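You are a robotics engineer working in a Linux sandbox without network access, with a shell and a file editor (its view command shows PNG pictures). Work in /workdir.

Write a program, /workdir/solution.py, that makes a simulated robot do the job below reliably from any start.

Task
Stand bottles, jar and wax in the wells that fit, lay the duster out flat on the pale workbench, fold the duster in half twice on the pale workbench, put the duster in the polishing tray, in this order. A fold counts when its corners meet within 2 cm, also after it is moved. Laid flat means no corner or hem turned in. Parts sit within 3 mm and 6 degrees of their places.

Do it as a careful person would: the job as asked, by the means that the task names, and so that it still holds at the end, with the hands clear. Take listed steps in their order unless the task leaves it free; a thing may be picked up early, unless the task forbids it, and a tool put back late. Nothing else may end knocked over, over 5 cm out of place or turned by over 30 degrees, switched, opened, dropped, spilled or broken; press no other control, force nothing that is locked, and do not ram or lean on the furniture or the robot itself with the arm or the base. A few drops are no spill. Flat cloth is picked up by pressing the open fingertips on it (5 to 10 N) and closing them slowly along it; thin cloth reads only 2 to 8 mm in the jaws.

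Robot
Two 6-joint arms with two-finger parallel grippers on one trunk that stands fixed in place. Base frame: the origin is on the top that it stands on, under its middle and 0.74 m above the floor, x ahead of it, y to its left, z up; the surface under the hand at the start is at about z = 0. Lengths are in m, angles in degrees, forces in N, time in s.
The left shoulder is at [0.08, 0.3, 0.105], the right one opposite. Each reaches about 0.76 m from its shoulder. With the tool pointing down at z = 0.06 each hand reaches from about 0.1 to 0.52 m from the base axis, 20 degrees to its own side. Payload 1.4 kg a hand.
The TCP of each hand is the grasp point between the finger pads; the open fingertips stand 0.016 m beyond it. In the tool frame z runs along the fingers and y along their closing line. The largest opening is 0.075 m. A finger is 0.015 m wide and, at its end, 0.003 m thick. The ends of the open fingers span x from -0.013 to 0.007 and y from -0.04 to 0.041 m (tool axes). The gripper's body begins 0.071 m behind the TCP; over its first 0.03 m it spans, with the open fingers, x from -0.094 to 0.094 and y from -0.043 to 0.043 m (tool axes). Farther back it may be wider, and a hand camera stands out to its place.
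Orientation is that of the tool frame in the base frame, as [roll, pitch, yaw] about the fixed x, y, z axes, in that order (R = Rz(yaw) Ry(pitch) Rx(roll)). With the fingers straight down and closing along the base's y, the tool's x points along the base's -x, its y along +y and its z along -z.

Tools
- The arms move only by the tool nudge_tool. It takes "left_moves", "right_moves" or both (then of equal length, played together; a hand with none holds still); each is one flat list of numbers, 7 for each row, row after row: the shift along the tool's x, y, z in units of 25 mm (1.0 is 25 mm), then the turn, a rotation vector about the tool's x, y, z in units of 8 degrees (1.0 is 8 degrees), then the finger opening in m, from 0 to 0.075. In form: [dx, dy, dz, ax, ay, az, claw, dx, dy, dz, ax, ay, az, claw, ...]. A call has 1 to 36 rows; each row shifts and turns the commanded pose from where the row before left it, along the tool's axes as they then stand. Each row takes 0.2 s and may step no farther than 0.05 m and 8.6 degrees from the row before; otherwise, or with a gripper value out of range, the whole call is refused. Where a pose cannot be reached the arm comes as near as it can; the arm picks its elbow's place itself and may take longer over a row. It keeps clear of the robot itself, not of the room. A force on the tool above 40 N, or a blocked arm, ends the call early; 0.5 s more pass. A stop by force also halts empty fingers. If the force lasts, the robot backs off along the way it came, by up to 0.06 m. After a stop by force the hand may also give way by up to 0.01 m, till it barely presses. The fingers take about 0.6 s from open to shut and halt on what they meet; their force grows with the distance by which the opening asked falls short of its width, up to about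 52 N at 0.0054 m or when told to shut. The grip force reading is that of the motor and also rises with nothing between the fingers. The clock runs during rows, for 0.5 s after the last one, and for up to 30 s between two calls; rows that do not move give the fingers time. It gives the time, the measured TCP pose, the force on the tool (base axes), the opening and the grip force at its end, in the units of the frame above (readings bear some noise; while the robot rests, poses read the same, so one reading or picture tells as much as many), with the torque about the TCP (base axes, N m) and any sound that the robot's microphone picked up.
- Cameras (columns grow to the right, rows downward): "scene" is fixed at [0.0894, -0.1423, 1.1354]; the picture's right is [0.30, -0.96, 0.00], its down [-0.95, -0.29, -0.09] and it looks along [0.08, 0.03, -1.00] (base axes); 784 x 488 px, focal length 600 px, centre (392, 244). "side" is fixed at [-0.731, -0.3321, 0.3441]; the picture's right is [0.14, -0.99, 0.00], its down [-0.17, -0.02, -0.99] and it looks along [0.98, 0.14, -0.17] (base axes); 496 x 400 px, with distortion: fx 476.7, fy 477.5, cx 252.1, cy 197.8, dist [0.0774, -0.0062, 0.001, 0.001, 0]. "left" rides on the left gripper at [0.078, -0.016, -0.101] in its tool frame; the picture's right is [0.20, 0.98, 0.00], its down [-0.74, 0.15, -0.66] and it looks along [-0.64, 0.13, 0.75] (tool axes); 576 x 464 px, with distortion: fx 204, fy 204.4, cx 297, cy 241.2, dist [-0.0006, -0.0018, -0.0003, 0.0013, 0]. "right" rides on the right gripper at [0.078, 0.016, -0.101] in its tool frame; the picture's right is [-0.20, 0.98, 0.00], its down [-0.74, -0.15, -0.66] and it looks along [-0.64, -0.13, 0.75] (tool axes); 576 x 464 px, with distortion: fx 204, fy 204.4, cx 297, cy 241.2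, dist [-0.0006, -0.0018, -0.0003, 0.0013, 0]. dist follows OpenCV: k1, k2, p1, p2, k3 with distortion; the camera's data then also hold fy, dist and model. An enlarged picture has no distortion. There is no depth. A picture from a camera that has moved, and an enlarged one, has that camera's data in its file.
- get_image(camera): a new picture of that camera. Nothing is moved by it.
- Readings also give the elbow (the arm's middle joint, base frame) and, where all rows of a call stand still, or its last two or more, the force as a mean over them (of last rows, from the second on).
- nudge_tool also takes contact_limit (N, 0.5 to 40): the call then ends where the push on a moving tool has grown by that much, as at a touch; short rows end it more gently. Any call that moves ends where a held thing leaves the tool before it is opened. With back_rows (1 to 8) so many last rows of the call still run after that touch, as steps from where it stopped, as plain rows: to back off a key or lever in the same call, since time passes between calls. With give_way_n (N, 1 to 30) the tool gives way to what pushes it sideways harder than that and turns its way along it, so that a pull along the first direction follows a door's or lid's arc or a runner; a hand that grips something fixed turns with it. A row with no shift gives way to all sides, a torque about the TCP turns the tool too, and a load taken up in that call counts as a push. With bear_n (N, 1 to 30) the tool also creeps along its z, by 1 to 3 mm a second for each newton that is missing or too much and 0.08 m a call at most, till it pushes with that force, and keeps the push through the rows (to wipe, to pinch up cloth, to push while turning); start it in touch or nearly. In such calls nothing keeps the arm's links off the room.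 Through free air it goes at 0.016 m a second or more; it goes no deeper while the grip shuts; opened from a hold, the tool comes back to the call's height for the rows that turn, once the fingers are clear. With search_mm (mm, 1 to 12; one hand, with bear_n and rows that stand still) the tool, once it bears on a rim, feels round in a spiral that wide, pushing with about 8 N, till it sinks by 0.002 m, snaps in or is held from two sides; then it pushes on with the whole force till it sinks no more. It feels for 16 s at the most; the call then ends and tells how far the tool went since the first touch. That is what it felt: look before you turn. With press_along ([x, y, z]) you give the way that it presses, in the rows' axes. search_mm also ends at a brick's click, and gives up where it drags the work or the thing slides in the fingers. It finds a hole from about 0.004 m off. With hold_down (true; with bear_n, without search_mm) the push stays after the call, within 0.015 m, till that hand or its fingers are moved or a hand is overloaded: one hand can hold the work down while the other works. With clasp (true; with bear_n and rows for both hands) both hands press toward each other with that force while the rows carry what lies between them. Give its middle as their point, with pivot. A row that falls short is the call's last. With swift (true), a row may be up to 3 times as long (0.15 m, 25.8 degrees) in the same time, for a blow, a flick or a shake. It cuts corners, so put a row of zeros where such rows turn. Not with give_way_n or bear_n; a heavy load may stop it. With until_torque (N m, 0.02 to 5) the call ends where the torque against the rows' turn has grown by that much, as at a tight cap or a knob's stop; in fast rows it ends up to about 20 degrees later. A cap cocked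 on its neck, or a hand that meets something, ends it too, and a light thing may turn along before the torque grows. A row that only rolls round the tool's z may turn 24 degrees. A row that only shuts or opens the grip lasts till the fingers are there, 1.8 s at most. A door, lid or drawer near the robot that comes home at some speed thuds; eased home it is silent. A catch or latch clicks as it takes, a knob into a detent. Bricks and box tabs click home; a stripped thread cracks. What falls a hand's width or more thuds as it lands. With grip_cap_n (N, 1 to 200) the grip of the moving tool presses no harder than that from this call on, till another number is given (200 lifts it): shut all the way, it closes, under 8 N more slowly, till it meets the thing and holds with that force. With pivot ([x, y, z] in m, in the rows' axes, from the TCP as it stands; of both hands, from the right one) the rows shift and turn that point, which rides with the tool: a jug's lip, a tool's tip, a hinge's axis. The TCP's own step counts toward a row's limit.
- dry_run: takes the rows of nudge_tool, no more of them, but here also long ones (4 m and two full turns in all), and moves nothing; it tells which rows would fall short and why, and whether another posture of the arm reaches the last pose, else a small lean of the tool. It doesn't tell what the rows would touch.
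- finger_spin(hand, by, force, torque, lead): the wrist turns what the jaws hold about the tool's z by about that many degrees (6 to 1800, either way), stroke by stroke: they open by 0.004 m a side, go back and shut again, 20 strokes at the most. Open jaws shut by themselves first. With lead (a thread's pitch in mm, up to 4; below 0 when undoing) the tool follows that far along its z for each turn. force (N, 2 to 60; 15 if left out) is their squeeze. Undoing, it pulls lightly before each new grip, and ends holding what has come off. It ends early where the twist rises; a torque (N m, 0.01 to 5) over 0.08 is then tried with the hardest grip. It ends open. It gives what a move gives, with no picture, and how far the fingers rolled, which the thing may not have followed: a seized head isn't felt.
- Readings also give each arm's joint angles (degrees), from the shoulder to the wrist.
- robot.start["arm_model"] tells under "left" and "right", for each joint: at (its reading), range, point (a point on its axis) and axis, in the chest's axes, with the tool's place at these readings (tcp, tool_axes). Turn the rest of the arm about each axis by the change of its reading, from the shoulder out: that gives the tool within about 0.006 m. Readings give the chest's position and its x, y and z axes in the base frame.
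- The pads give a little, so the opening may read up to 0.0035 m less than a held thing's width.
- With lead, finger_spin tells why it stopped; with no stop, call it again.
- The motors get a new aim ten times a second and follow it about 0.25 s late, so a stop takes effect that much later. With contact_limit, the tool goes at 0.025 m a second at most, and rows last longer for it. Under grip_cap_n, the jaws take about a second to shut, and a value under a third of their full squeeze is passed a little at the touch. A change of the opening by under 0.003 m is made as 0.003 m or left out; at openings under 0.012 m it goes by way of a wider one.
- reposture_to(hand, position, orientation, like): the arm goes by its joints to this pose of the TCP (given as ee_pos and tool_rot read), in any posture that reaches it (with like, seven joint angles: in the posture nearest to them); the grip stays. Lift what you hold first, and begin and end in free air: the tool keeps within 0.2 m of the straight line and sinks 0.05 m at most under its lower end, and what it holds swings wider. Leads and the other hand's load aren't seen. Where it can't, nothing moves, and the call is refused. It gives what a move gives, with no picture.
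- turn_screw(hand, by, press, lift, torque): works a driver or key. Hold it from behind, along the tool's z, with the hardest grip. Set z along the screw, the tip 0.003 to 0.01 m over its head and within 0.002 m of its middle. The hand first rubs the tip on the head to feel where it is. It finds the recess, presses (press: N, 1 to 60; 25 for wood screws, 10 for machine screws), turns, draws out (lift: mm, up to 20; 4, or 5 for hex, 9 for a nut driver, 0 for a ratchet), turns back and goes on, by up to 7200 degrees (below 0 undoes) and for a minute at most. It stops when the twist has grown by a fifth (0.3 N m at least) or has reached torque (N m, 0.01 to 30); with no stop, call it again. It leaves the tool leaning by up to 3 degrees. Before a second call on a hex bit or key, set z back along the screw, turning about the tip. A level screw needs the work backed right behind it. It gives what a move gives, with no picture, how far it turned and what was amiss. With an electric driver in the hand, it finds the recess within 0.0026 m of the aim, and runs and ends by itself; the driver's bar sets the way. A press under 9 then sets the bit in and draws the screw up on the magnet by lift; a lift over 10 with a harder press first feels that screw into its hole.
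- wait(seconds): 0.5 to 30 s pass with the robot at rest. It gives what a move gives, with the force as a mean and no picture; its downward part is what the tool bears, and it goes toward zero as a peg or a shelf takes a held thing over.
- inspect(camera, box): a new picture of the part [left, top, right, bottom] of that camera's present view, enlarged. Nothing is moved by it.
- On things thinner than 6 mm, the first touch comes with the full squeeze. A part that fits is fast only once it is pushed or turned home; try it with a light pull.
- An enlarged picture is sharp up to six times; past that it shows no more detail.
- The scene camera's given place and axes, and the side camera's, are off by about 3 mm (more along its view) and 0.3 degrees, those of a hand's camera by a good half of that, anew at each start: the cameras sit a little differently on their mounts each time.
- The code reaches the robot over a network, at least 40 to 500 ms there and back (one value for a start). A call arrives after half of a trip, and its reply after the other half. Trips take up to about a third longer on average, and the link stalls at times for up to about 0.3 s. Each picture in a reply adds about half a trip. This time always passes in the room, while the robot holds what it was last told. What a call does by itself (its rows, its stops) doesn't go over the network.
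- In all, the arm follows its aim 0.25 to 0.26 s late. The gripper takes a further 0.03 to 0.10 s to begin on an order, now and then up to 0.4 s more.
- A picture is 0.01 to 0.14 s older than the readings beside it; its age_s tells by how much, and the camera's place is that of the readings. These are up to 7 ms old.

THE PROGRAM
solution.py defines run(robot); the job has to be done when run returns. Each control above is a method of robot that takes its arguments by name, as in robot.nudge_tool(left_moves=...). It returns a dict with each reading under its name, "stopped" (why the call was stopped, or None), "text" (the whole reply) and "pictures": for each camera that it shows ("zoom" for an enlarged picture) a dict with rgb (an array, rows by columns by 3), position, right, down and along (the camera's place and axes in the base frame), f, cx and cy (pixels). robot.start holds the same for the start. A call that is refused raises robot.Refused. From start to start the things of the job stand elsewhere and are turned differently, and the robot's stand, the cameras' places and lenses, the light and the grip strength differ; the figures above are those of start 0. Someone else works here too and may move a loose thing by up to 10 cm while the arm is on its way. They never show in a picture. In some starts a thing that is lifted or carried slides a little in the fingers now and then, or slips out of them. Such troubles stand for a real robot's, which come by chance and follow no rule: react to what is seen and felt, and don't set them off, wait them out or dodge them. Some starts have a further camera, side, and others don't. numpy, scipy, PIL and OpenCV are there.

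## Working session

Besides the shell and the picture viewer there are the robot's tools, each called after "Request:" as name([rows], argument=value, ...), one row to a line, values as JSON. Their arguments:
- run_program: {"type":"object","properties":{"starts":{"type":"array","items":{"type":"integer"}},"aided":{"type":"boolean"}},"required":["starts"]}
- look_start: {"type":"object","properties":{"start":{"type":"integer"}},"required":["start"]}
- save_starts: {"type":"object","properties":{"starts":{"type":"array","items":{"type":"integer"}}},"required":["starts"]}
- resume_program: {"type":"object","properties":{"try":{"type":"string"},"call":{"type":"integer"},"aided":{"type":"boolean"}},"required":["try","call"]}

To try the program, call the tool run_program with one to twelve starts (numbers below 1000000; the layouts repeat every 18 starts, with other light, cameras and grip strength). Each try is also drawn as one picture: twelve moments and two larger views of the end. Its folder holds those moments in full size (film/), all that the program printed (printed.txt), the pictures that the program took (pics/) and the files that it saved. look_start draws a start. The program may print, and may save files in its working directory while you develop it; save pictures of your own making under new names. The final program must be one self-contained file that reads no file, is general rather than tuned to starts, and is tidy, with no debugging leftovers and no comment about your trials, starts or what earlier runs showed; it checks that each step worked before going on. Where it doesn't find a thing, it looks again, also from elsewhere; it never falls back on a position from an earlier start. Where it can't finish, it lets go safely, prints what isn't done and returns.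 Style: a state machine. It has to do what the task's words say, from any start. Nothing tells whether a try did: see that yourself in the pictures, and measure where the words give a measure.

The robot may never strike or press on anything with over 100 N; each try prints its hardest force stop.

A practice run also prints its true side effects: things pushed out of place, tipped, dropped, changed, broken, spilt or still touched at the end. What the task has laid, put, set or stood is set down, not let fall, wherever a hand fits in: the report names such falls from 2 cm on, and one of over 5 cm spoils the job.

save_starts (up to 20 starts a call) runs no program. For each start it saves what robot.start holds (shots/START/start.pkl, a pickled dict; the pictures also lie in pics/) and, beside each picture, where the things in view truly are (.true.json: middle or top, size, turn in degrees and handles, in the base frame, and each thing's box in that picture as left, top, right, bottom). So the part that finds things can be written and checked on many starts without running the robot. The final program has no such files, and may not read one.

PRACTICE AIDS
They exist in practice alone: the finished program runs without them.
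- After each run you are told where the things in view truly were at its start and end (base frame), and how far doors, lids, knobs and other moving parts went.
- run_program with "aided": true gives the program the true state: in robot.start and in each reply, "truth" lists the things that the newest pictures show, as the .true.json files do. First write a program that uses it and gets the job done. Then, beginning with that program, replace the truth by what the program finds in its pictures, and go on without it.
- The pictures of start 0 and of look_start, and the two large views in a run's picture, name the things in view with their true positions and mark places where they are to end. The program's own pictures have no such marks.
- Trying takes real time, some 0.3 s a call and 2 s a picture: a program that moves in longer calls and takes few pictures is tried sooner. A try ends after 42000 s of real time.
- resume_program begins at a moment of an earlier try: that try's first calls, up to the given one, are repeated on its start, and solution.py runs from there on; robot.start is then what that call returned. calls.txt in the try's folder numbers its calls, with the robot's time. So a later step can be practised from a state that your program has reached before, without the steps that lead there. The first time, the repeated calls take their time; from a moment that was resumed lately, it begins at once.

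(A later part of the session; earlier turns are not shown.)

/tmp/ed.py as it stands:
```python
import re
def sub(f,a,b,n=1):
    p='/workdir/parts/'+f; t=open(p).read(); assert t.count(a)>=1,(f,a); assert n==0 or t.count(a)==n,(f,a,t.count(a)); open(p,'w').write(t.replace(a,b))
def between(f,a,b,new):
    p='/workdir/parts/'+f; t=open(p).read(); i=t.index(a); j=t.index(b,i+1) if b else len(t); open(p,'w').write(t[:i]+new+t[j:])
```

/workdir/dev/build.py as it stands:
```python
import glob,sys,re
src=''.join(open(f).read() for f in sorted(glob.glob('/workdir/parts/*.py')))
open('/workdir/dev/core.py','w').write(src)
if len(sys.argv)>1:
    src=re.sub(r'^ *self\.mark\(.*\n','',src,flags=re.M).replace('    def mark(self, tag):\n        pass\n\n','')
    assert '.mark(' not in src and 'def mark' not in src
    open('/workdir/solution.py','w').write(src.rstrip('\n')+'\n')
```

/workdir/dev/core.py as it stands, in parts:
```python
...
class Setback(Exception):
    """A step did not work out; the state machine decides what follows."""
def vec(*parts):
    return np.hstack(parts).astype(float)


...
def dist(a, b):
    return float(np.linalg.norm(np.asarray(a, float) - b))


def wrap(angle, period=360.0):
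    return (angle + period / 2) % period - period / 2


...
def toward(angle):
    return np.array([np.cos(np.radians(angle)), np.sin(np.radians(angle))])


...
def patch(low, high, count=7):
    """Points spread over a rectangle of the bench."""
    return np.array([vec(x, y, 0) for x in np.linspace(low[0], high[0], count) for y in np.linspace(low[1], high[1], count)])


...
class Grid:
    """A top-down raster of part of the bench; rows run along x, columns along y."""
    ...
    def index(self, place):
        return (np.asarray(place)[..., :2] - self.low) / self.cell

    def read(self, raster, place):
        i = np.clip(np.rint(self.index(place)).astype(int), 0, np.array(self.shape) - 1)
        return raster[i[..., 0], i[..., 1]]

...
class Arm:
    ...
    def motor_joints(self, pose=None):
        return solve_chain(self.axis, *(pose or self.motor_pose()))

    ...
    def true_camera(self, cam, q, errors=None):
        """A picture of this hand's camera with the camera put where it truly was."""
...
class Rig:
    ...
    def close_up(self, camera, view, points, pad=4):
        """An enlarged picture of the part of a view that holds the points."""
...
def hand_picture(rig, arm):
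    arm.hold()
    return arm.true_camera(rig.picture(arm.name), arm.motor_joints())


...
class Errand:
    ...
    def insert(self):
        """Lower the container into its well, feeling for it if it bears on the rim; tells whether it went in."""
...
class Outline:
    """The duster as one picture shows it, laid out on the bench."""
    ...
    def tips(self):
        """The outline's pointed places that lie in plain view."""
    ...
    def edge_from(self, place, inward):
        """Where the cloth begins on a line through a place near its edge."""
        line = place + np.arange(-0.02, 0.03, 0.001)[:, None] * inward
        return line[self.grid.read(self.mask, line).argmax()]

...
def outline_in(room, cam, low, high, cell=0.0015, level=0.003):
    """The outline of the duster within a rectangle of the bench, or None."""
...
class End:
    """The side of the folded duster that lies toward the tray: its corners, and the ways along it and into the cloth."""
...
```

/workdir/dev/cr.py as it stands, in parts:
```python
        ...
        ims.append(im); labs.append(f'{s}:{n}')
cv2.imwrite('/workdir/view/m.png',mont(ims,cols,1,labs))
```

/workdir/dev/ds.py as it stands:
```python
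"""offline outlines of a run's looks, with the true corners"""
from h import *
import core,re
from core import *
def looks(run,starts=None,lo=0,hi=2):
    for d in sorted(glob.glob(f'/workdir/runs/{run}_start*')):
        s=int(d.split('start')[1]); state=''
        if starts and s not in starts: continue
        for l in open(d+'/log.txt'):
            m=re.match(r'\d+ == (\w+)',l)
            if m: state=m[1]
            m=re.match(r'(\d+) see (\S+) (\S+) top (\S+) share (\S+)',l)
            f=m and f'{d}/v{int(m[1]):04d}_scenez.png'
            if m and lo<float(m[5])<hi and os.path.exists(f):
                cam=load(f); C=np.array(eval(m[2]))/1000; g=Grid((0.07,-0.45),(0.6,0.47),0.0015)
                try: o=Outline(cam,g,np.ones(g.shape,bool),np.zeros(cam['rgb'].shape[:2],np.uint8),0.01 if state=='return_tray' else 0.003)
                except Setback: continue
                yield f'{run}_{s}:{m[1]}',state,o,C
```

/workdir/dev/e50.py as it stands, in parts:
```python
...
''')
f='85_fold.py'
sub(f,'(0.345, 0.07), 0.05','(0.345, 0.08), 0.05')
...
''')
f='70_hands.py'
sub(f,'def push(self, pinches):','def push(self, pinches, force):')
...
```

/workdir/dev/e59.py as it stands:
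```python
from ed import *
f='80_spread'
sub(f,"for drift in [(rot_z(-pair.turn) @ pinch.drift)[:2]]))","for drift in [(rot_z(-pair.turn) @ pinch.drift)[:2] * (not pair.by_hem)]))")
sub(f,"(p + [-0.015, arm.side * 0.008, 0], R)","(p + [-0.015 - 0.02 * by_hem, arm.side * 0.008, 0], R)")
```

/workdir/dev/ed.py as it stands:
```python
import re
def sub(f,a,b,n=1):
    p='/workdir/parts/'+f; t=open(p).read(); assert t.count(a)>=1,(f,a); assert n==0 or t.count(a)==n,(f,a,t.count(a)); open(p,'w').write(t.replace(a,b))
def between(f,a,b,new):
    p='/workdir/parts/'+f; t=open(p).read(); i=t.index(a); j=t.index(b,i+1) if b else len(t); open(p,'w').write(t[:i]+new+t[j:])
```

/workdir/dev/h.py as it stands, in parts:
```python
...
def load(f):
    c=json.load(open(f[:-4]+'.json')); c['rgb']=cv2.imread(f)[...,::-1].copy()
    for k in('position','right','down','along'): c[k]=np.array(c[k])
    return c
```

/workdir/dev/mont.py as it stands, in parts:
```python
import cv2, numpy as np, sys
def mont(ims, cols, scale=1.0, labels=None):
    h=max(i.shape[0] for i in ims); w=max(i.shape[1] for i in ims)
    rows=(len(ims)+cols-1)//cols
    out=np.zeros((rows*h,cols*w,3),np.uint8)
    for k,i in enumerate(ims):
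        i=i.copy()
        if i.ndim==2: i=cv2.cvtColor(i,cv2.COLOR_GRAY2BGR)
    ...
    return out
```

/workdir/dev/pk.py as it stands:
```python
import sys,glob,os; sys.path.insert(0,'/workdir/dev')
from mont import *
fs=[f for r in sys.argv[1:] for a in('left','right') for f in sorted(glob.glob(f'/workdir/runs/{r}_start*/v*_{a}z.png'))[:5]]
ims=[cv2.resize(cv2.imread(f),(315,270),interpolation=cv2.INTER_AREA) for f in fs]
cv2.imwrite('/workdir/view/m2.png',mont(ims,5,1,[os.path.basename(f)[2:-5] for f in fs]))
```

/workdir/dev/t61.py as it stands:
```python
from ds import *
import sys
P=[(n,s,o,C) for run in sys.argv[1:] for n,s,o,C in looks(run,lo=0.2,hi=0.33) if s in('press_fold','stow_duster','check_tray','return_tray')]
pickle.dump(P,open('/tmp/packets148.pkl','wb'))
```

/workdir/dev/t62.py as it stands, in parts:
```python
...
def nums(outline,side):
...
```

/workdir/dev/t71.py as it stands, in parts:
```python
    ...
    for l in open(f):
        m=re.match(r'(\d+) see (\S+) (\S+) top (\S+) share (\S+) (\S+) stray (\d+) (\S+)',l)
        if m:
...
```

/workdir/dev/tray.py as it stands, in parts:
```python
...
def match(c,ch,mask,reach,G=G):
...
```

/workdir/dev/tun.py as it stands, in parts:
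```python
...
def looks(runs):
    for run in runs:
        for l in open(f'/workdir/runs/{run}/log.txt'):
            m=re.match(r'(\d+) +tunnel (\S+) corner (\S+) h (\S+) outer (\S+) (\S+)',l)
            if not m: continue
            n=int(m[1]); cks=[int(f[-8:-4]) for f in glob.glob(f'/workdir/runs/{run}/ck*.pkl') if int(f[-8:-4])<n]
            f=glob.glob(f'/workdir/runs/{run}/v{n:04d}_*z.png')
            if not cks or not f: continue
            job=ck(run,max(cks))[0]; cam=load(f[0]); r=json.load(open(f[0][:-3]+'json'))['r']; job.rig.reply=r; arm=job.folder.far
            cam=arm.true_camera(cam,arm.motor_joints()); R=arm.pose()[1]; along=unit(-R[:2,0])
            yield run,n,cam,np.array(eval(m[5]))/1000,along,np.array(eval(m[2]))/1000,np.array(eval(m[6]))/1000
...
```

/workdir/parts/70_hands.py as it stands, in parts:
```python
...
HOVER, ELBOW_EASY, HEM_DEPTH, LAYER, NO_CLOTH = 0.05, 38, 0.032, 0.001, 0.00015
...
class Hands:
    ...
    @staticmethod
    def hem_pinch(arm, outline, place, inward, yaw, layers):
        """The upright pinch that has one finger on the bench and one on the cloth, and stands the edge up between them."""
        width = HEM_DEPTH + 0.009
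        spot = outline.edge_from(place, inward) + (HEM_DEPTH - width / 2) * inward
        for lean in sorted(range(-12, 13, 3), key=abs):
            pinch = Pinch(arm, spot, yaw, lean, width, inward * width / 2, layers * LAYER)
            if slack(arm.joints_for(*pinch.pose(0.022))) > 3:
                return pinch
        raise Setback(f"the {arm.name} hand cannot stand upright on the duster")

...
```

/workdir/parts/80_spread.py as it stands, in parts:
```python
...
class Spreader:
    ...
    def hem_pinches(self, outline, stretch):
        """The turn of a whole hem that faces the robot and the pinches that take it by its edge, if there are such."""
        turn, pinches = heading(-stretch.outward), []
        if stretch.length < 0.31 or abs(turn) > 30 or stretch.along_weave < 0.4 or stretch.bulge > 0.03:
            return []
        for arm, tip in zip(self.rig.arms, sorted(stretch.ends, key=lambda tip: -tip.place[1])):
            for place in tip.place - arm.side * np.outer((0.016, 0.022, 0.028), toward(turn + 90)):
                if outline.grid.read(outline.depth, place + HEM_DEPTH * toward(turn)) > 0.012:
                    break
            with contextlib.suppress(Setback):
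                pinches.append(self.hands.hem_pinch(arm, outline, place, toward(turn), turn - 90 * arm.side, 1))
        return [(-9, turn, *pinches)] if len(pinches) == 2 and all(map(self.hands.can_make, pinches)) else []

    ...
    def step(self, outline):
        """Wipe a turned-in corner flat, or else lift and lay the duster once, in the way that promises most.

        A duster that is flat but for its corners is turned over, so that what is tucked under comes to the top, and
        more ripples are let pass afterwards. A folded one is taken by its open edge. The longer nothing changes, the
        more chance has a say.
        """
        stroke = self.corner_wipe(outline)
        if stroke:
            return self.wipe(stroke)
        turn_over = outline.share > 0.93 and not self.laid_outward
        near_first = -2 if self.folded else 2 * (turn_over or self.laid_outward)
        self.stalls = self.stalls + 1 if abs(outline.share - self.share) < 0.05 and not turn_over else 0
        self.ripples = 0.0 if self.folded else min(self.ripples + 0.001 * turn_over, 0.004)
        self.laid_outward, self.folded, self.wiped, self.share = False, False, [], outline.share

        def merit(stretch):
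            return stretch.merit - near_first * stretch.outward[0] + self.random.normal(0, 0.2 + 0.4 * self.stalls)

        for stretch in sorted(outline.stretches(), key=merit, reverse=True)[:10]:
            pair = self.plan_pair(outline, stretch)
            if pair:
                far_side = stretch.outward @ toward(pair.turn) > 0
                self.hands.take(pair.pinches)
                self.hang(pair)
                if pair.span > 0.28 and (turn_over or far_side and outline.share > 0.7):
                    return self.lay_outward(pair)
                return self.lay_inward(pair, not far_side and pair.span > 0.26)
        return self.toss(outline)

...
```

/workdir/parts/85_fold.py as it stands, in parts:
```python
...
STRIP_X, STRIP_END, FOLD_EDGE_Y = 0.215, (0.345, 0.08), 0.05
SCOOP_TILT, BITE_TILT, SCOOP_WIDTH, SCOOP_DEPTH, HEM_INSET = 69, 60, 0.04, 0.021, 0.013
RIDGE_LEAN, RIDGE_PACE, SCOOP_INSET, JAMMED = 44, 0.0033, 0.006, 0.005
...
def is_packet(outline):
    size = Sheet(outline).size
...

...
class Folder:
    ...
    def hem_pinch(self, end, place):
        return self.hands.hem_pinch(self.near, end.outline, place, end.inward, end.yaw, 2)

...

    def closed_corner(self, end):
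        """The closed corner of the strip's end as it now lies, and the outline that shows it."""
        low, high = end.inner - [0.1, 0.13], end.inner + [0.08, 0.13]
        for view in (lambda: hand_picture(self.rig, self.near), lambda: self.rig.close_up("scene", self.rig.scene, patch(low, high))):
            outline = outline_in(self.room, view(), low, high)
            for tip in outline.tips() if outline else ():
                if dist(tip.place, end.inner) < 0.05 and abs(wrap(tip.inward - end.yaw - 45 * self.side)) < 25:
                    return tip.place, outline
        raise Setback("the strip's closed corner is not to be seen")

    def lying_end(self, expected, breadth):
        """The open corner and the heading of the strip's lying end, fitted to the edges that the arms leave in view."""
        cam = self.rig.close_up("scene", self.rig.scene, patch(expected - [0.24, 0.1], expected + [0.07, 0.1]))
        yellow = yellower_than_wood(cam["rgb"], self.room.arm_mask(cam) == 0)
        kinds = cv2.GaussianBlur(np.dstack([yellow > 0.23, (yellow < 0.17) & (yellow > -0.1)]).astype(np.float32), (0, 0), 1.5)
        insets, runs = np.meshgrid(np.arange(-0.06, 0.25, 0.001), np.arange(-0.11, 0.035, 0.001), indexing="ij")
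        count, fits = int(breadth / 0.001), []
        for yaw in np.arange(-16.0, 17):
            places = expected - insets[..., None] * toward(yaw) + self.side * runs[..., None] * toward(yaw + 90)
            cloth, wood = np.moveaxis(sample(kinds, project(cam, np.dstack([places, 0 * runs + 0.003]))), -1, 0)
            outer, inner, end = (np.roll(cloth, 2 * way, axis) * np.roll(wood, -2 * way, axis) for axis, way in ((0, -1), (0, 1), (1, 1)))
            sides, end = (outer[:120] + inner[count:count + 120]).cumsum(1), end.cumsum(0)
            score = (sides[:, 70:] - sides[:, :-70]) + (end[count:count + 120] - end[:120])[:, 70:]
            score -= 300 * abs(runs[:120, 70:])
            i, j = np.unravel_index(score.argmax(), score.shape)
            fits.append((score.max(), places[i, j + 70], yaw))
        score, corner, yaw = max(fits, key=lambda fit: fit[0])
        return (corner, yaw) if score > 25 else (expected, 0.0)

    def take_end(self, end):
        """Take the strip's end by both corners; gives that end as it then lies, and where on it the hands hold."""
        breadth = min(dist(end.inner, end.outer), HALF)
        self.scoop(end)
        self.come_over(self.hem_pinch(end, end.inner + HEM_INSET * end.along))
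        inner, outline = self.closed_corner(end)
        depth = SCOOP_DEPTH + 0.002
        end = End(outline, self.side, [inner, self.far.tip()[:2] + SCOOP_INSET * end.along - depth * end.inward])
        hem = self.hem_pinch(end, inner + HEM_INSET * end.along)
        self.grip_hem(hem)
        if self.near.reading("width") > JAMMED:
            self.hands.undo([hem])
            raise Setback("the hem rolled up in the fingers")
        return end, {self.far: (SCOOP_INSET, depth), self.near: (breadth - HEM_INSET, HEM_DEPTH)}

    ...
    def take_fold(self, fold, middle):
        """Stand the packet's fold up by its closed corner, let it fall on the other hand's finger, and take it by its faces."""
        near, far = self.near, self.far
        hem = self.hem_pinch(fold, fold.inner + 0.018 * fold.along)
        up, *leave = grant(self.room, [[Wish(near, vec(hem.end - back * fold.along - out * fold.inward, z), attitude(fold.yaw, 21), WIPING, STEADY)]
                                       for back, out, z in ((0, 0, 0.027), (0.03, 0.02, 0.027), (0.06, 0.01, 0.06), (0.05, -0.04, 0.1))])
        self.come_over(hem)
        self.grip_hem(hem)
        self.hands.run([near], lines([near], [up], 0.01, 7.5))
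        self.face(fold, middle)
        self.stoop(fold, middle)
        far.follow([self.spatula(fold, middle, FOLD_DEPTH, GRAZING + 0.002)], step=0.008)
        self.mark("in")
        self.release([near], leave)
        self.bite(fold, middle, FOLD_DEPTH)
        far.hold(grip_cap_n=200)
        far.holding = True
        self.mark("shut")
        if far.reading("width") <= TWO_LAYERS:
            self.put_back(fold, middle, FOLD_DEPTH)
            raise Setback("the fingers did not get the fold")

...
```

```bash
cd /workdir/dev && sed -i "s/f='80_spread'/f='80_spread.py'/" e59.py && python3 e59.py && cd .. && python3 dev/build.py && diff -r parts parts_old24 | head; grep -n -A14 "^def finger_mask\|^def hand_picture" parts/*.py | cut -d- -f3- | cut -c1-170
```

```text
diff -r parts/80_spread.py parts_old24/80_spread.py
177c177
<             for drift in [(rot_z(-pair.turn) @ pinch.drift)[:2] * (not pair.by_hem)]))
---
>             for drift in [(rot_z(-pair.turn) @ pinch.drift)[:2]]))
196c196
<         rig.follow(arms, [[(p + [-0.015 - 0.02 * by_hem, arm.side * 0.008, 0], R) for arm in arms for p, R in [arm.aimed()]]], step=0.005,
---
>         rig.follow(arms, [[(p + [-0.015, arm.side * 0.008, 0], R) for arm in arms for p, R in [arm.aimed()]]], step=0.005,
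parts/30_tray.py:286:def finger_mask(rgb):
    """The dark grey gripper in the lower part of a hand picture."""
    smooth = cv2.GaussianBlur(rgb.astype(np.float32), (0, 0), 1.5)
    most, least = smooth.max(2), smooth.min(2)
    mask = (most - least < 0.22 * most + 3) & (most < 110)
    mask[:int(0.41 * len(mask))] = False
    return cv2.dilate(mask.astype(np.uint8), np.ones((9, 9), np.uint8))


def image_normals(cam, points, normals):
    """Unit vectors in the picture across level edges, on the side of their normals."""
    pixels = project(cam, points)
    across = (project(cam, points + 1e-4 * np.cross(normals, UP)) - pixels)[:, ::-1] * [1, -1]
    across /= np.linalg.norm(across, axis=1, keepdims=True) + 1e-12
    return across * np.sign(((project(cam, points + 1e-4 * normals) - pixels) * across).sum(1))[:, None]

parts/40_room.py:158:def hand_picture(rig, arm):
    arm.hold()
    return arm.true_camera(rig.picture(arm.name), arm.motor_joints())


def hand_close_up(rig, arm, points):
    """An enlarged picture of the points by a hand's camera."""
    arm.hold()
    q = arm.motor_joints()
    return arm.true_camera(rig.close_up(arm.name, hand_camera_at(arm, q), points, 12), q)


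def in_hand_view(cam, points):
    """Which points show in a hand picture beside and above the fingers."""
    pixels = project(cam, points)
```

Request:
resume_program(try="149_start65", call=300, aided=true)

```text
start 65: the program ran to its end; ended at 837 s after 112 calls; force stops 0; side effects: none; picture: runs/151_start65/film.png
truly, at the start (base frame, m): polishing tray middle [0.284, 0.064, 0.014], turned -107.0 degrees; shellac bottle middle [0.282, 0.007, 0.054], turned -107.0 degrees; oil bottle middle [0.208, 0.14, 0.046], turned -107.0 degrees; pumice jar middle [0.19, 0.046, 0.034], turned -107.0 degrees; wax stick middle [0.302, 0.106, 0.044], turned -107.0 degrees; duster middle [0.179, 0.561, 0.021], its own corners [[0.237, 0.445, 0.001], [0.134, 0.538, 0.001], [0.219, 0.629, 0.026], [0.163, 0.622, 0.055]], 21% lying open; pale workbench top [0.16, 0.295, 0.0], turned -90.0 degrees; polishing tray top [0.249, 0.075, 0.006], turned -107.0 degrees; yellow plug middle [0.385, 0.703, 0.007], turned 90.0 degrees
truly, at the end (base frame, m): polishing tray middle [0.282, -0.291, 0.014], turned -88.0 degrees; shellac bottle middle [0.396, -0.202, 0.054], turned -72.0 degrees; oil bottle middle [0.398, -0.256, 0.046], turned -73.0 degrees; pumice jar middle [0.4, -0.316, 0.034], turned -75.0 degrees; wax stick middle [0.402, -0.376, 0.044], turned -81.0 degrees; duster middle [0.351, 0.03, 0.001], its own corners [[0.177, 0.205, 0.001], [0.181, -0.144, 0.001], [0.525, -0.15, 0.001], [0.524, 0.199, 0.001]], 100% lying open; pale workbench top [0.16, 0.295, 0.0], turned -90.0 degrees; polishing tray top [0.246, -0.292, 0.006], turned -88.0 degrees; wiring chart middle [0.001, 0.865, 0.133], turned 90.0 degrees
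```

```bash
cd /workdir; grep -E "peek|take|ward|see" runs/151_start65/log.txt | cut -c1-170; sed -i 's/\[:5\]\]/[:8]]/; s/mont(ims,5/mont(ims,8/; s/(315,270)/(224,192)/' dev/pk.py; python3 dev/pk.py 151
```

```text
301 see [[325,214,1],[314,-133,1],[527,-142,3],[527,196,3]] 0.65 top 0.02 share 0.63 [227,353,224,345] stray 7 [9,13,2,2] whole 1 [347, 409, 202, 213, 391, 337]
301 take HEM [('l', '[340,200]', -91, 0, 'c0:20'), ('r', '[331,-116]', 88, 0, 'c1:23')]
315   inward True span 0.323 turn -1
321   peek opened ['[202,191,-1]', '[202,-131,0]'] [[181,203,0],[187,-150,1],[522,-155,1],[523,195,1]]
325   peek left ['[170,200,38]', '[170,-137,37]'] [[174,201,1],[178,-147,1],[522,-155,1],[523,195,1]]
328 see [[174,201,1],[178,-147,1],[522,-155,1],[523,195,1]] 0.98 top 0.01 share 0.97 [348,350,347,355] stray 6 [4,3,5,4] whole 1 [348, 497, 349, 344, 485, 350]
328 take HEM [('l', '[190,186]', -89, 0, 'c0:22'), ('r', '[194,-134]', 90, 0, 'c1:20')]
340   inward True span 0.329 turn 0
347   peek opened ['[203,195,-1]', '[201,-136,0]'] [[183,206,1],[186,-148,1],[523,-149,1],[524,198,1]]
351   peek left ['[169,205,38]', '[170,-143,38]'] [[176,203,1],[179,-147,1],[523,-149,1],[524,198,1]]
354 see [[176,203,1],[179,-147,1],[523,-149,1],[524,198,1]] 0.99 top 0.01 share 0.97 [356,348,351,347] stray 8 [5,8,2,4] whole 1 [350, 494, 348, 344, 487, 347]
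354 take HEM [('l', '[191,185]', -89, 0, 'c0:23'), ('r', '[194,-132]', 90, 0, 'c1:21')]
369   inward True span 0.321 turn 0
376   peek opened ['[203,190,-1]', '[202,-131,0]'] [[183,208,1],[187,-148,1],[523,-151,1],[524,198,1]]
380   peek left ['[171,197,37]', '[171,-138,37]'] [[177,204,1],[178,-145,1],[523,-151,1],[524,198,1]]
383 see [[177,204,1],[178,-145,1],[523,-151,1],[524,198,1]] 1.0 top 0.009 share 0.98 [347,351,350,356] stray 7 [6,2,4,7] whole 1 [349, 495, 347, 345, 487, 349]
383 take HEM [('l', '[193,187]', -89, 0, 'c0:23'), ('r', '[194,-132]', 90, 0, 'c1:20')]
399   inward True span 0.323 turn 0
405   peek opened ['[203,192,-1]', '[204,-133,0]'] [[184,208,1],[188,-147,1],[525,-150,1],[524,199,1]]
409   peek left ['[171,201,37]', '[173,-140,37]'] [[177,205,1],[181,-144,1],[525,-150,1],[524,199,1]]
412 see [[177,205,1],[181,-144,1],[525,-150,1],[524,199,1]] 1.0 top 0.01 share 0.97 [357,348,350,349] stray 7 [4,5,3,6] whole 1 [349, 497, 347, 344, 485, 349]
```

View /workdir/view/m2.png

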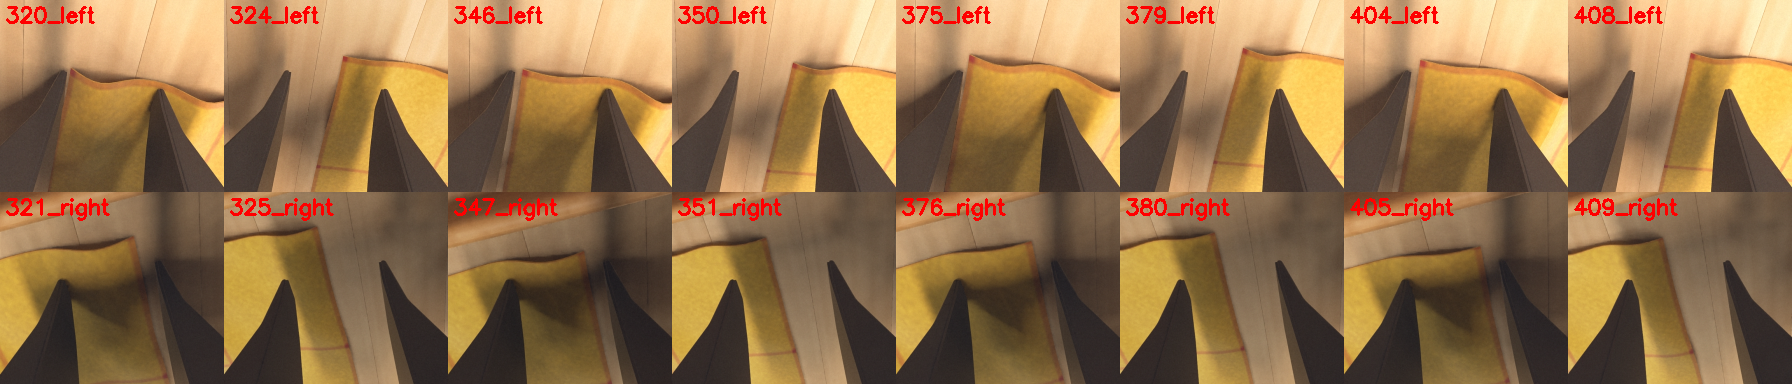

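```bash
cd /workdir; cat > dev/t72.py <<'EOF'
import sys; sys.path.insert(0,'/workdir/dev')
from h import *
from core import *
from mont import mont
import re
ims=[];labs=[]
for f in sorted(glob.glob('/workdir/runs/14[89]_start*/log.txt')):
    d=os.path.dirname(f); L=open(f).read().split('\n'); cks=sorted(glob.glob(d+'/ck*.pkl'))
    try: job=pickle.load(open(cks[-1],'rb'))[0]
    except Exception: continue
    if not all(a.calibrated for a in job.rig.arms): continue
    for c in job.tray.containers: c.foot=vec(0.4,-0.9,0)
    for i,l in enumerate(L):
        m=re.match(r'(\d+) see (\S+)',l)
        if m: see=int(m[1])
        if 'closed' not in l: continue
        n=int(l.split()[0]); bad='XX' in l; g=glob.glob(d+f'/v{n-bad:04d}_[lr]*t.png')
        if not g: print('scene',d,n); continue
        cam=load(g[0]); name=g[0].split('_')[-1][:-4]; arm=job.rig.arms[name=='right']; job.rig.reply=cam['r']; side=arm.side
        cam=arm.true_camera(cam,arm.motor_joints())
        if bad:
            sc=load(d+f'/v{see:04d}_scenez.png'); gr=Grid((0.1,-0.1),(0.5,0.5),0.0015); o=Outline(sc,gr,np.ones(gr.shape,bool),np.zeros(sc['rgb'].shape[:2],np.uint8)); inner=End(o,side).inner
        else: inner=np.array(eval(l.split()[4]))/1000
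        o=outline_in(job.room,cam,inner-[0.1,0.13],inner+[0.08,0.13]); v=o.in_view.copy(); o.in_view[:]=True
        print(d[-11:],n,'BAD' if bad else '   ',[(np.rint(1000*(t.place-inner)).astype(int).tolist(),int(wrap(t.inward-45*side)),int(t.angle),bool(v[t.index])) for t in o.tips() if dist(t.place,inner)<0.06])
        if bad:
            im=o.rgb[...,::-1].copy(); im[~o.seen]//=2
            for q in o.rim: k=o.grid.index(q).astype(int); im[k[0],k[1]]=(255,0,0)
            ims.append(cv2.resize(im[::-1,::-1],None,fx=2,fy=2)); labs.append(str(n))
cv2.imwrite('/workdir/view/m.png',mont(ims,5,1,labs))
EOF
dev/py dev/t72.py
```

```text
148_start44 440     [([9, -19], 20, 56, True)]
148_start45 523     [([10, -17], 11, 77, True)]
148_start54 614     [([-1, 16], -5, 79, True)]
148_start55 589     [([6, -16], 8, 68, True)]
148_start57 408 BAD [([13, -14], 32, 44, True)]
148_start57 480     [([9, -21], 15, 74, True)]
148_start58 481     [([-1, -14], 6, 68, True)]
148_start58 809     [([4, -11], 7, 75, True)]
148_start59 448     [([6, -21], 5, 76, True)]
148_start59 844     [([11, -21], 22, 45, True)]
148_start60 465     [([2, -14], 10, 69, True)]
149_start57 582     [([2, -23], 6, 84, True), ([38, -19], 47, 169, True)]
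149_start58 643     [([6, -18], 12, 65, True)]
149_start64 375     [([2, -11], 4, 69, True)]
149_start67 565     [([7, -21], 8, 74, True)]
149_start67 927     [([15, -21], 20, 56, True)]
149_start68 505 BAD [([14, -19], 38, 21, True)]
149_start68 554 BAD [([17, -22], 39, 22, True)]
149_start68 606 BAD [([9, -18], 33, 24, True)]
149_start68 649 BAD [([10, -21], 38, 17, True)]
149_start70 695     [([8, -22], 10, 69, True)]
149_start70 894 BAD [([20, -26], 31, 27, True)]
149_start70 934     [([4, -15], 9, 71, True)]
```

View /workdir/view/m.png

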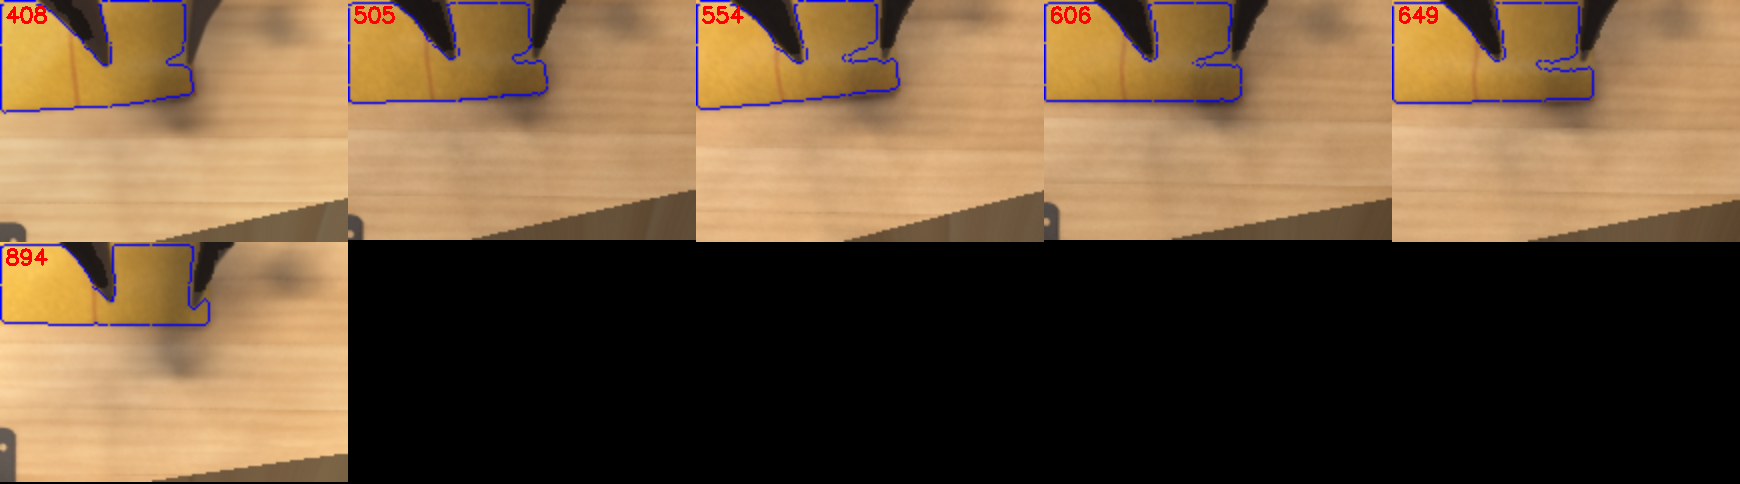

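```bash
cd /workdir/dev && cat > e60.py <<'EOF'
from ed import *
f='70_hands.py'
sub(f,"def hem_pinch(arm, outline, place, inward, yaw, layers):","def hem_pinch(arm, edge, inward, yaw, layers):")
sub(f,"spot = outline.edge_from(place, inward) + (HEM_DEPTH","spot = edge + (HEM_DEPTH")
f='80_spread.py'
sub(f,"self.hands.hem_pinch(arm, outline, place, toward(turn),","self.hands.hem_pinch(arm, outline.edge_from(place, toward(turn)), toward(turn),")
sub(f,"near_first = -2 if self.folded else 2 * (turn_over or self.laid_outward)","near_first = -2 if self.folded else 5 * turn_over + 2 * self.laid_outward")
f='85_fold.py'
sub(f,"self.hands.hem_pinch(self.near, end.outline, place,","self.hands.hem_pinch(self.near, place,")
between(f,"    def closed_corner","    def lying_end",'''    def closed_corner(self, end):
        """The closed corner of the strip's end as it now lies."""
        low, high, axes = end.inner - [0.1, 0.13], end.inner + [0.08, 0.13], np.array([end.along, end.inward])
        for view in (lambda: hand_picture(self.rig, self.near), lambda: self.rig.close_up("scene", self.rig.scene, patch(low, high))):
            outline = outline_in(self.room, view(), low, high)
            if outline:
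                rim, k = outline.rim, np.argmin(outline.rim @ axes.sum(0))
                if outline.in_view[k] and dist(rim[k], end.inner) < 0.055:
                    return (rim[np.linalg.norm(rim - rim[k], axis=1) < 0.01] @ axes.T).min(0) @ axes
        raise Setback("the strip's closed corner is not to be seen")

''')
sub(f,'''        inner, outline = self.closed_corner(end)
        depth = SCOOP_DEPTH + 0.002
        end = End(outline,''','''        inner, depth = self.closed_corner(end), SCOOP_DEPTH + 0.002
        end = End(end.outline,''')
sub(f,"hem = self.hem_pinch(fold, fold.inner + 0.018 * fold.along)","hem = self.hem_pinch(fold, fold.outline.edge_from(fold.inner + 0.018 * fold.along, fold.inward))")
EOF
python3 e60.py && cd .. && python3 dev/build.py && python3 - <<'EOF'
s=open('/workdir/dev/t72.py').read()
i=s.index("        print(d[-11:]"); 
s=s[:i]+'''        axes=np.array([[1,0],[0,side]]); k=np.argmin(o.rim@axes.sum(0)); c=(o.rim[np.linalg.norm(o.rim-o.rim[k],axis=1)<0.01]@axes.T).min(0)@axes
        t=min(o.tips(),key=lambda t:dist(t.place,inner)); e=o.edge_from(t.place+[0.013,0],vec(0,side))
        print(d[-11:],n,int(bad),bool(v[k]),np.rint(1000*(c-t.place)*[1,side]),np.rint(1000*(c+[0.013,0]-e)*[1,side]))
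'''
open('/workdir/dev/t73.py','w').write(s)
EOF
dev/py dev/t73.py | paste - - ; cat dev/t62.py; dev/py dev/t61.py 146 147 148 149 | tail -3
```

```text
148_start44 440 0 True [-3.  0.] [-3. -0.]	148_start45 523 0 True [-1.  2.] [-1.  0.]
148_start54 614 0 True [0. 3.] [0. 0.]	148_start55 589 0 True [-3.  0.] [-3. -0.]
148_start57 408 1 True [-5.  0.] [-5. -1.]	148_start57 480 0 True [-2.  4.] [-2. -1.]
148_start58 481 0 True [ 0. -5.] [0. 0.]	148_start58 809 0 True [ 0. -5.] [0. 0.]
148_start59 448 0 True [-1.  3.] [-1.  0.]	148_start59 844 0 True [-3.  0.] [-3. -0.]
148_start60 465 0 True [ 0. -5.] [0. 0.]	149_start57 582 0 True [-1.  3.] [-1.  1.]
149_start58 643 0 True [-3.  0.] [-3. -0.]	149_start64 375 0 True [ 0. -3.] [0. 2.]
149_start67 565 0 True [-0.  3.] [-0.  0.]	149_start67 927 0 True [-5.  0.] [-5. -1.]
149_start68 505 1 True [-5.  0.] [-5. -1.]	149_start68 554 1 True [-5.  0.] [-5. -1.]
149_start68 606 1 True [-5.  0.] [-5. -0.]	149_start68 649 1 True [-3.  0.] [-3. -0.]
149_start70 695 0 True [-0.  4.] [-0.  0.]	149_start70 894 1 True [-3.  0.] [-3. -0.]
149_start70 934 0 True [ 0. -3.] [ 0. -0.]	
from ds import *
def nums(outline,side):
    sheet = Sheet(outline)
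    k = np.argmax(sheet.corners @ (1, side))
    corner, hems, cl = sheet.corners[k], [], []
    for u, v in itertools.permutations([unit(sheet.corners[k - j] - corner) for j in (1, 3)]):
        line, clearness = outline.check_line(corner + HALF / 2 * u + 0.028 * v, corner + HALF / 2 * u + 0.11 * v, 0.026)
        cl.append(clearness)
        hems.append(line - (HALF / 2 - 0.001) * u)
    bend = sheet.corners[np.argmax(sheet.corners @ (1, -side))] - sheet.middle
    return corner,crossing(*hems),cl,outline.crease(sheet.middle + 0.7 * bend, sheet.middle + 0.1 * bend),sheet
if __name__=='__main__':
  for f in('/tmp/packets.pkl','/tmp/packets148.pkl'):
    for name,state,o,C in pickle.load(open(f,'rb')):
        if not C.any(): continue
        side=1 if C[:,1].mean()>o.middle[1] else -1
        c,x,cl,cr,s=nums(o,side); g=max(dist(a,b) for a in C for b in C)
        top=C[C[:,2].argmax()]
        mm=lambda a:np.rint(1000*a).astype(int)
        print(name,state[:4],'gap %d'%(1000*g),'cross',mm((x-c)*[1,side]),'%.1f'%(1000*dist(x,c)),'top',mm((top[:2]-c)*[1,side]),'cl',np.round(cl,3),'cr %.3f'%cr,mm(np.sort(s.size)),'pk',int(is_packet(o)),'st %d'%(1000*s.stray),'z',mm(np.sort(C[:,2])))Traceback (most recent call last):
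  File "/workdir/dev/t61.py", line 3, in <module>
    P=[(n,s,o,C) for run in sys.argv[1:] for n,s,o,C in looks(run,lo=0.2,hi=0.33) if s in('press_fold','stow_duster','check_tray','return_tray')]
                                                        ~~~~~^^^^^^^^^^^^^^^^^^^^
  File "/workdir/dev/ds.py", line 9, in looks
    for l in open(d+'/log.txt'):
             ~~~~^^^^^^^^^^^^^^
FileNotFoundError: [Errno 2] No such file or directory: '/workdir/runs/146_start44/log.txt'
```

```bash
cd /workdir && sed -i 's/69, 60, 0.04, 0.021, 0.013/69, 60, 0.04, 0.021, 0.0145/' parts/85_fold.py && python3 dev/build.py && dev/py dev/t61.py 143 144 145 147 148 149 2>&1 | tail -2; cat > dev/t74.py <<'EOF'
from t62 import *
R=[]
for name,state,o,C in pickle.load(open('/tmp/packets148.pkl','rb')):
    if not C.any() or state=='press_fold' or not is_packet(o): continue
    side=1 if C[:,1].mean()>o.middle[1] else -1
    c,x,cl,cr,s=nums(o,side); g=max(dist(a,b) for a in C for b in C)
    R.append((state[:2],g,f"{name} {state[:2]} g{1000*g:.0f} x{1000*dist(x,c):.0f}{np.rint(1000*(x-c)*[1,side]).astype(int).tolist()} cr{1000*cr:.0f} st{1000*s.stray:.0f} cl{1000*min(cl):.0f} {np.rint(1000*np.sort(s.size)).astype(int).tolist()} z{1000*np.ptp(C[:,2]):.0f}".replace(', ',',')))
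for r in sorted(R): print(r[2])
EOF
dev/py dev/t74.py | paste - - | cut -c1-170
```

```text
             ~~~~^^^^^^^^^^^^^^
FileNotFoundError: [Errno 2] No such file or directory: '/workdir/runs/144_start0/log.txt'Traceback (most recent call last):
  File "/workdir/dev/t74.py", line 3, in <module>
    for name,state,o,C in pickle.load(open('/tmp/packets148.pkl','rb')):
                                      ~~~~^^^^^^^^^^^^^^^^^^^^^^^^^^^^
FileNotFoundError: [Errno 2] No such file or directory: '/tmp/packets148.pkl'
```

```bash
cd /workdir && for r in 141 142 143 144 145 147 148 149; do echo -n "$r:$(cat runs/${r}_start*/log.txt 2>/dev/null | grep -c '== stow') "; done; echo; dev/py dev/t61.py 145 147 148 149 2>&1 | tail -2; dev/py dev/t74.py | paste - - | cut -c1-170
```

```text
141:0 142:0 143:8 144:0 145:0 147:0 148:18 149:17 
             ~~~~^^^^^^^^^^^^^^
FileNotFoundError: [Errno 2] No such file or directory: '/workdir/runs/145_start0/log.txt'Traceback (most recent call last):
  File "/workdir/dev/t74.py", line 3, in <module>
    for name,state,o,C in pickle.load(open('/tmp/packets148.pkl','rb')):
                                      ~~~~^^^^^^^^^^^^^^^^^^^^^^^^^^^^
FileNotFoundError: [Errno 2] No such file or directory: '/tmp/packets148.pkl'
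```

```bash
cd /workdir && dev/py dev/t61.py 148 149 2>&1 | tail -2; dev/py dev/t74.py | paste - - | cut -c1-170
```

```text
148_59:919 ch g6 x2[-2,-1] cr35 st8 cl85 [178,182] z3	149_58:714 ch g7 x5[-3,-3] cr36 st7 cl86 [179,180] z6
148_59:520 ch g10 x6[-4,-4] cr32 st6 cl85 [179,184] z3	149_69:443 ch g11 x8[-6,-5] cr33 st6 cl92 [180,181] z7
149_67:998 ch g12 x8[-8,1] cr27 st5 cl86 [181,182] z9	148_60:536 ch g13 x15[-15,3] cr28 st10 cl93 [182,184] z8
149_70:1005 ch g14 x3[-3,0] cr28 st7 cl89 [179,185] z12	149_67:705 ch g16 x4[-4,2] cr32 st7 cl84 [180,181] z15
148_58:886 ch g21 x13[-12,3] cr32 st11 cl90 [180,187] z8	148_45:604 ch g23 x12[-11,3] cr24 st9 cl88 [184,186] z11
148_59:939 re g6 x3[3,-1] cr39 st5 cl90 [177,179] z3	148_59:921 re g6 x2[-1,-2] cr35 st8 cl85 [177,182] z3
149_58:716 re g7 x3[-2,-2] cr34 st6 cl88 [178,178] z6	149_58:746 re g8 x3[-3,-1] cr32 st5 cl71 [174,179] z6
149_67:1001 re g12 x7[-7,1] cr32 st6 cl87 [180,181] z9	149_67:1018 re g12 x7[-7,1] cr27 st6 cl88 [179,181] z9
149_70:1025 re g14 x5[-5,-1] cr29 st8 cl87 [179,183] z12	149_70:1007 re g14 x2[-2,-1] cr28 st6 cl90 [178,183] z12
148_59:882 st g9 x7[3,-6] cr31 st3 cl93 [178,178] z5	149_58:680 st g9 x2[0,-2] cr32 st4 cl77 [177,179] z8
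148_59:874 st g9 x6[2,-6] cr31 st3 cl87 [178,178] z6	149_58:672 st g10 x3[-2,-2] cr38 st4 cl73 [177,180] z8
148_60:504 st g11 x4[-2,-3] cr27 st3 cl95 [177,180] z9	148_55:629 st g11 x8[1,-8] cr34 st3 cl78 [177,179] z11
149_69:408 st g11 x3[0,-3] cr42 st4 cl85 [179,180] z8	148_60:493 st g12 x3[-3,0] cr29 st4 cl96 [179,180] z9
148_55:619 st g12 x8[0,-8] cr34 st3 cl79 [178,179] z11	149_69:399 st g12 x4[-3,-3] cr42 st3 cl81 [179,180] z8
149_71:424 st g13 x3[1,-2] cr21 st7 cl77 [181,188] z6	149_67:957 st g13 x4[-3,-2] cr32 st4 cl80 [179,182] z13
149_67:965 st g14 x3[-1,-3] cr27 st5 cl89 [180,182] z13	148_57:509 st g14 x15[-10,-11] cr42 st5 cl91 [179,179] z3
148_59:486 st g14 x13[1,-13] cr29 st3 cl88 [178,180] z3	148_59:477 st g15 x11[-2,-11] cr29 st3 cl85 [179,180] z3
148_55:664 st g15 x19[-10,-15] cr50 st9 cl64 [176,177] z9	149_70:962 st g15 x2[0,-2] cr26 st5 cl80 [183,183] z13
149_70:970 st g15 x3[1,-3] cr25 st6 cl81 [181,183] z13	149_57:612 st g15 x17[-5,-16] cr57 st9 cl94 [181,183] z7
149_64:403 st g17 x17[-17,-6] cr25 st4 cl93 [180,180] z4	149_70:725 st g18 x13[3,-13] cr29 st13 cl76 [178,188] z10
149_67:670 st g19 x4[1,-4] cr30 st5 cl91 [178,180] z18	149_67:594 st g20 x2[-1,-2] cr30 st5 cl78 [179,181] z19
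149_67:636 st g20 x3[0,-3] cr41 st5 cl90 [178,180] z19	148_58:849 st g20 x3[-3,2] cr35 st9 cl45 [174,182] z7
149_67:605 st g21 x4[0,-4] cr29 st6 cl90 [180,180] z20	148_58:838 st g21 x4[-2,3] cr41 st11 cl38 [174,182] z6
148_44:468 st g23 x22[-4,-22] cr51 st8 cl76 [180,182] z7	149_71:628 st g24 x26[3,-26] cr43 st6 cl83 [181,183] z7
148_45:560 st g24 x7[-5,-5] cr29 st10 cl94 [179,182] z10	148_45:571 st g25 x7[-5,-5] cr27 st10 cl93 [178,182] z10
148_45:550 st g26 x8[-6,-5] cr32 st11 cl91 [180,182] z11	148_58:512 st g35 x30[-30,4] cr44 st17 cl68 [175,185] z5
148_54:645 st g212 x9[-5,8] cr113 st15 cl83 [180,194] z25	
```

```bash
cd /workdir && for r in 148 149; do for d in runs/${r}_start*; do awk -v d=${d#runs/} '/== fold_once/{f=1} /== check_strip/{f=2} / see /{if(f==1)print d,$1,"FLAT",$3,$4,$9,$11,$12; if(f==2){print "      strip",$3,$(NF-5),$(NF-4),$(NF-3),$(NF-2),$(NF-1),$NF}; f=0}' $d/log.txt; done; done | cut -c1-150
```

```text
148_start44 353 FLAT [[184,-144,9],[182,201,1],[533,205,1],[532,-150,2]] 0.99 [348,351,346,351] 9 [5,2,2,5]
      strip [[375,-153,1],[381,196,1],[382,201,1],[378,-154,8]] [349, 354, 7, 5, 350, 355]
148_start45 436 FLAT [[523,-186,1],[179,-141,1],[200,194,9],[547,161,11]] 0.97 [340,349,343,342] 10 [9,4,7,2]
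      strip [[378,-158,6],[377,-149,5],[379,200,1],[376,187,14]] [9, 358, 345, 349, 336, 18]
148_start54 519 FLAT [[176,-202,1],[189,129,1],[518,161,1],[523,-187,11]] 0.96 [353,346,352,339] 11 [6,3,7,1]
      strip [[377,-203,1],[345,127,5],[375,151,7],[376,-197,11]] [331, 354, 11, 38, 325, 348]
148_start54 841 FLAT [[183,140,14],[526,139,1],[527,-212,8],[176,-198,5]] 0.99 [350,348,344,353] 9 [2,0,5,6]
      strip [[374,146,1],[376,145,1],[378,-204,5],[376,-197,1]] [2, 350, 343, 349, 341, 8]
148_start55 527 FLAT [[129,169,5],[133,-175,2],[485,-172,-8],[475,165,5]] 0.98 [347,339,348,335] 10 [3,5,6,0]
      strip [[372,199,1],[372,-153,1],[374,-155,2],[361,188,14]] [352, 354, 20, 3, 341, 343]
148_start56 321 FLAT [[518,214,1],[167,192,10],[183,-149,17],[526,-140,1]] 0.99 [354,351,356,347] 6 [7,6,4,3]
      strip [[375,207,2],[374,200,1],[374,-151,1],[374,-147,2]] [7, 358, 354, 351, 347, 4]
148_start56 531 FLAT [[186,197,6],[540,168,1],[510,-185,1],[168,-149,7]] 0.98 [341,357,351,352] 7 [6,4,5,4]
      strip [[373,206,1],[374,202,1],[372,-151,2],[370,-145,1]] [4, 357, 351, 353, 347, 6]
148_start57 345 FLAT [[528,-164,1],[181,-136,1],[198,206,8],[548,188,1]] 0.99 [345,352,350,354] 7 [6,3,0,8]
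      strip [[381,-149,2],[379,-141,1],[375,204,1],[379,205,2]] [8, 353, 354, 345, 346, 4]
148_start57 728 FLAT [[185,203,6],[527,211,1],[532,-145,1],[186,-143,1]] 0.98 [350,351,353,344] 7 [5,6,2,2]
      strip [[376,203,1],[378,204,1],[378,-150,6],[377,-149,5]] [2, 353, 352, 354, 353, 1]
148_start58 416 FLAT [[132,213,1],[133,-146,1],[489,-137,4],[485,207,8]] 1.0 [354,352,347,355] 6 [2,3,4,4]
      strip [[373,212,1],[381,-147,1],[379,-141,4],[370,203,12]] [359, 353, 14, 7, 350, 344]
148_start58 727 FLAT [[540,202,8],[194,204,14],[181,-141,5],[519,-140,17]] 1.0 [351,351,348,352] 13 [5,8,3,10]
      strip [[374,207,8],[374,204,1],[378,-145,2],[370,-134,17]] [7, 352, 341, 349, 338, 20]
148_start59 379 FLAT [[168,189,1],[516,186,-1],[528,-157,-2],[175,-155,1]] 1.0 [346,353,351,346] 11 [8,4,2,6]
      strip [[376,197,1],[374,184,3],[379,-158,9],[378,-153,7]] [13, 355, 350, 342, 337, 5]
148_start59 731 FLAT [[484,-170,1],[134,-131,1],[181,221,4],[525,172,-11]] 1.0 [349,348,352,350] 11 [5,5,7,2]
      strip [[374,-153,2],[377,-157,1],[381,198,1],[380,195,2]] [5, 351, 348, 355, 352, 3]
148_start60 404 FLAT [[177,196,1],[515,187,16],[515,-158,1],[175,-144,8]] 0.96 [345,352,345,355] 8 [9,6,7,5]
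      strip [[375,194,2],[371,190,16],[370,-156,6],[373,-154,1]] [15, 350, 348, 346, 344, 6]
148_start61 622 FLAT [[543,-120,8],[487,225,18],[147,179,1],[220,-139,1]] 0.97 [348,340,350,342] 15 [3,6,3,7]
      strip [[375,-153,5],[377,199,19],[383,194,1],[340,-136,3]] [352, 347, 38, 19, 337, 332]
148_start65 538 FLAT [[132,216,5],[486,200,1],[484,-142,4],[129,-141,2]] 1.0 [355,350,354,354] 12 [2,1,9,5]
      strip [[374,206,1],[371,191,4],[373,-150,5],[373,-152,1]] [15, 356, 358, 341, 343, 4]
149_start57 521 FLAT [[179,-147,1],[188,201,1],[524,209,5],[523,-139,11]] 1.0 [353,351,352,347] 11 [2,6,5,1]
      strip [[379,-149,4],[376,203,1],[377,204,6],[375,-142,11]] [352, 353, 10, 5, 345, 346]
149_start58 579 FLAT [[145,-146,1],[126,209,2],[482,219,3],[484,-130,1]] 1.0 [348,338,351,353] 7 [2,4,8,2]
      strip [[377,-150,1],[376,207,1],[376,206,5],[374,-142,2]] [357, 356, 8, 4, 349, 348]
149_start64 312 FLAT [[182,210,9],[182,-125,1],[518,-148,1],[529,205,1]] 0.98 [338,355,349,350] 10 [4,5,2,9]
      strip [[377,205,1],[379,-143,4],[377,-147,5],[381,204,1]] [348, 352, 4, 4, 347, 351]
149_start65 390 FLAT [[520,235,1],[535,-118,12],[199,-132,10],[170,210,2]] 0.98 [349,341,354,351] 9 [4,5,2,5]
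      strip [[374,199,1],[373,-149,12],[372,-153,1],[373,196,1]] [348, 352, 3, 11, 345, 349]
149_start67 496 FLAT [[194,-146,3],[181,201,5],[527,225,1],[538,-122,16]] 0.99 [355,350,354,343] 7 [7,5,6,6]
      strip [[379,-149,1],[374,200,1],[376,203,1],[372,-143,17]] [349, 352, 18, 3, 343, 346]
149_start67 860 FLAT [[130,-151,1],[131,206,1],[487,203,2],[475,-137,17]] 1.0 [352,344,358,355] 7 [5,3,7,0]
      strip [[377,-158,1],[376,201,1],[374,198,3],[366,-144,18]] [359, 356, 24, 4, 345, 342]
149_start68 439 FLAT [[524,200,7],[519,-144,16],[203,-157,1],[181,184,17]] 0.98 [354,346,349,353] 13 [7,1,7,0]
      strip [[374,204,6],[370,-141,18],[378,-153,3],[373,196,1]] [345, 357, 9, 20, 337, 349]
149_start69 307 FLAT [[197,-148,4],[537,-138,1],[532,216,1],[179,194,5]] 0.98 [347,347,354,352] 6 [4,3,2,2]
      strip [[384,-145,1],[387,-143,1],[381,210,2],[379,201,1]] [3, 355, 346, 353, 344, 9]
149_start70 638 FLAT [[522,-174,3],[547,172,1],[191,195,1],[183,-143,9]] 0.99 [335,353,358,355] 7 [9,3,3,2]
      strip [[374,-148,9],[377,195,2],[378,202,1],[377,-144,2]] [343, 350, 8, 7, 338, 346]
149_start70 826 FLAT [[531,215,1],[181,203,1],[192,-143,9],[527,-140,6]] 0.97 [345,342,357,353] 7 [5,5,1,3]
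      strip [[377,201,11],[375,199,9],[381,-155,1],[377,-150,9]] [3, 356, 351, 354, 349, 10]
149_start71 331 FLAT [[533,229,2],[181,200,1],[198,-146,8],[550,-127,1]] 0.99 [350,348,353,346] 6 [5,2,3,1]
      strip [[385,205,3],[383,197,1],[380,-154,1],[382,-150,2]] [8, 359, 355, 351, 347, 4]
149_start71 533 FLAT [[154,235,1],[500,210,4],[490,-134,1],[135,-118,1]] 0.99 [350,345,349,348] 8 [5,6,4,8]
      strip [[378,205,3],[380,192,5],[379,-157,1],[381,-150,1]] [13, 362, 355, 349, 342, 7]
```

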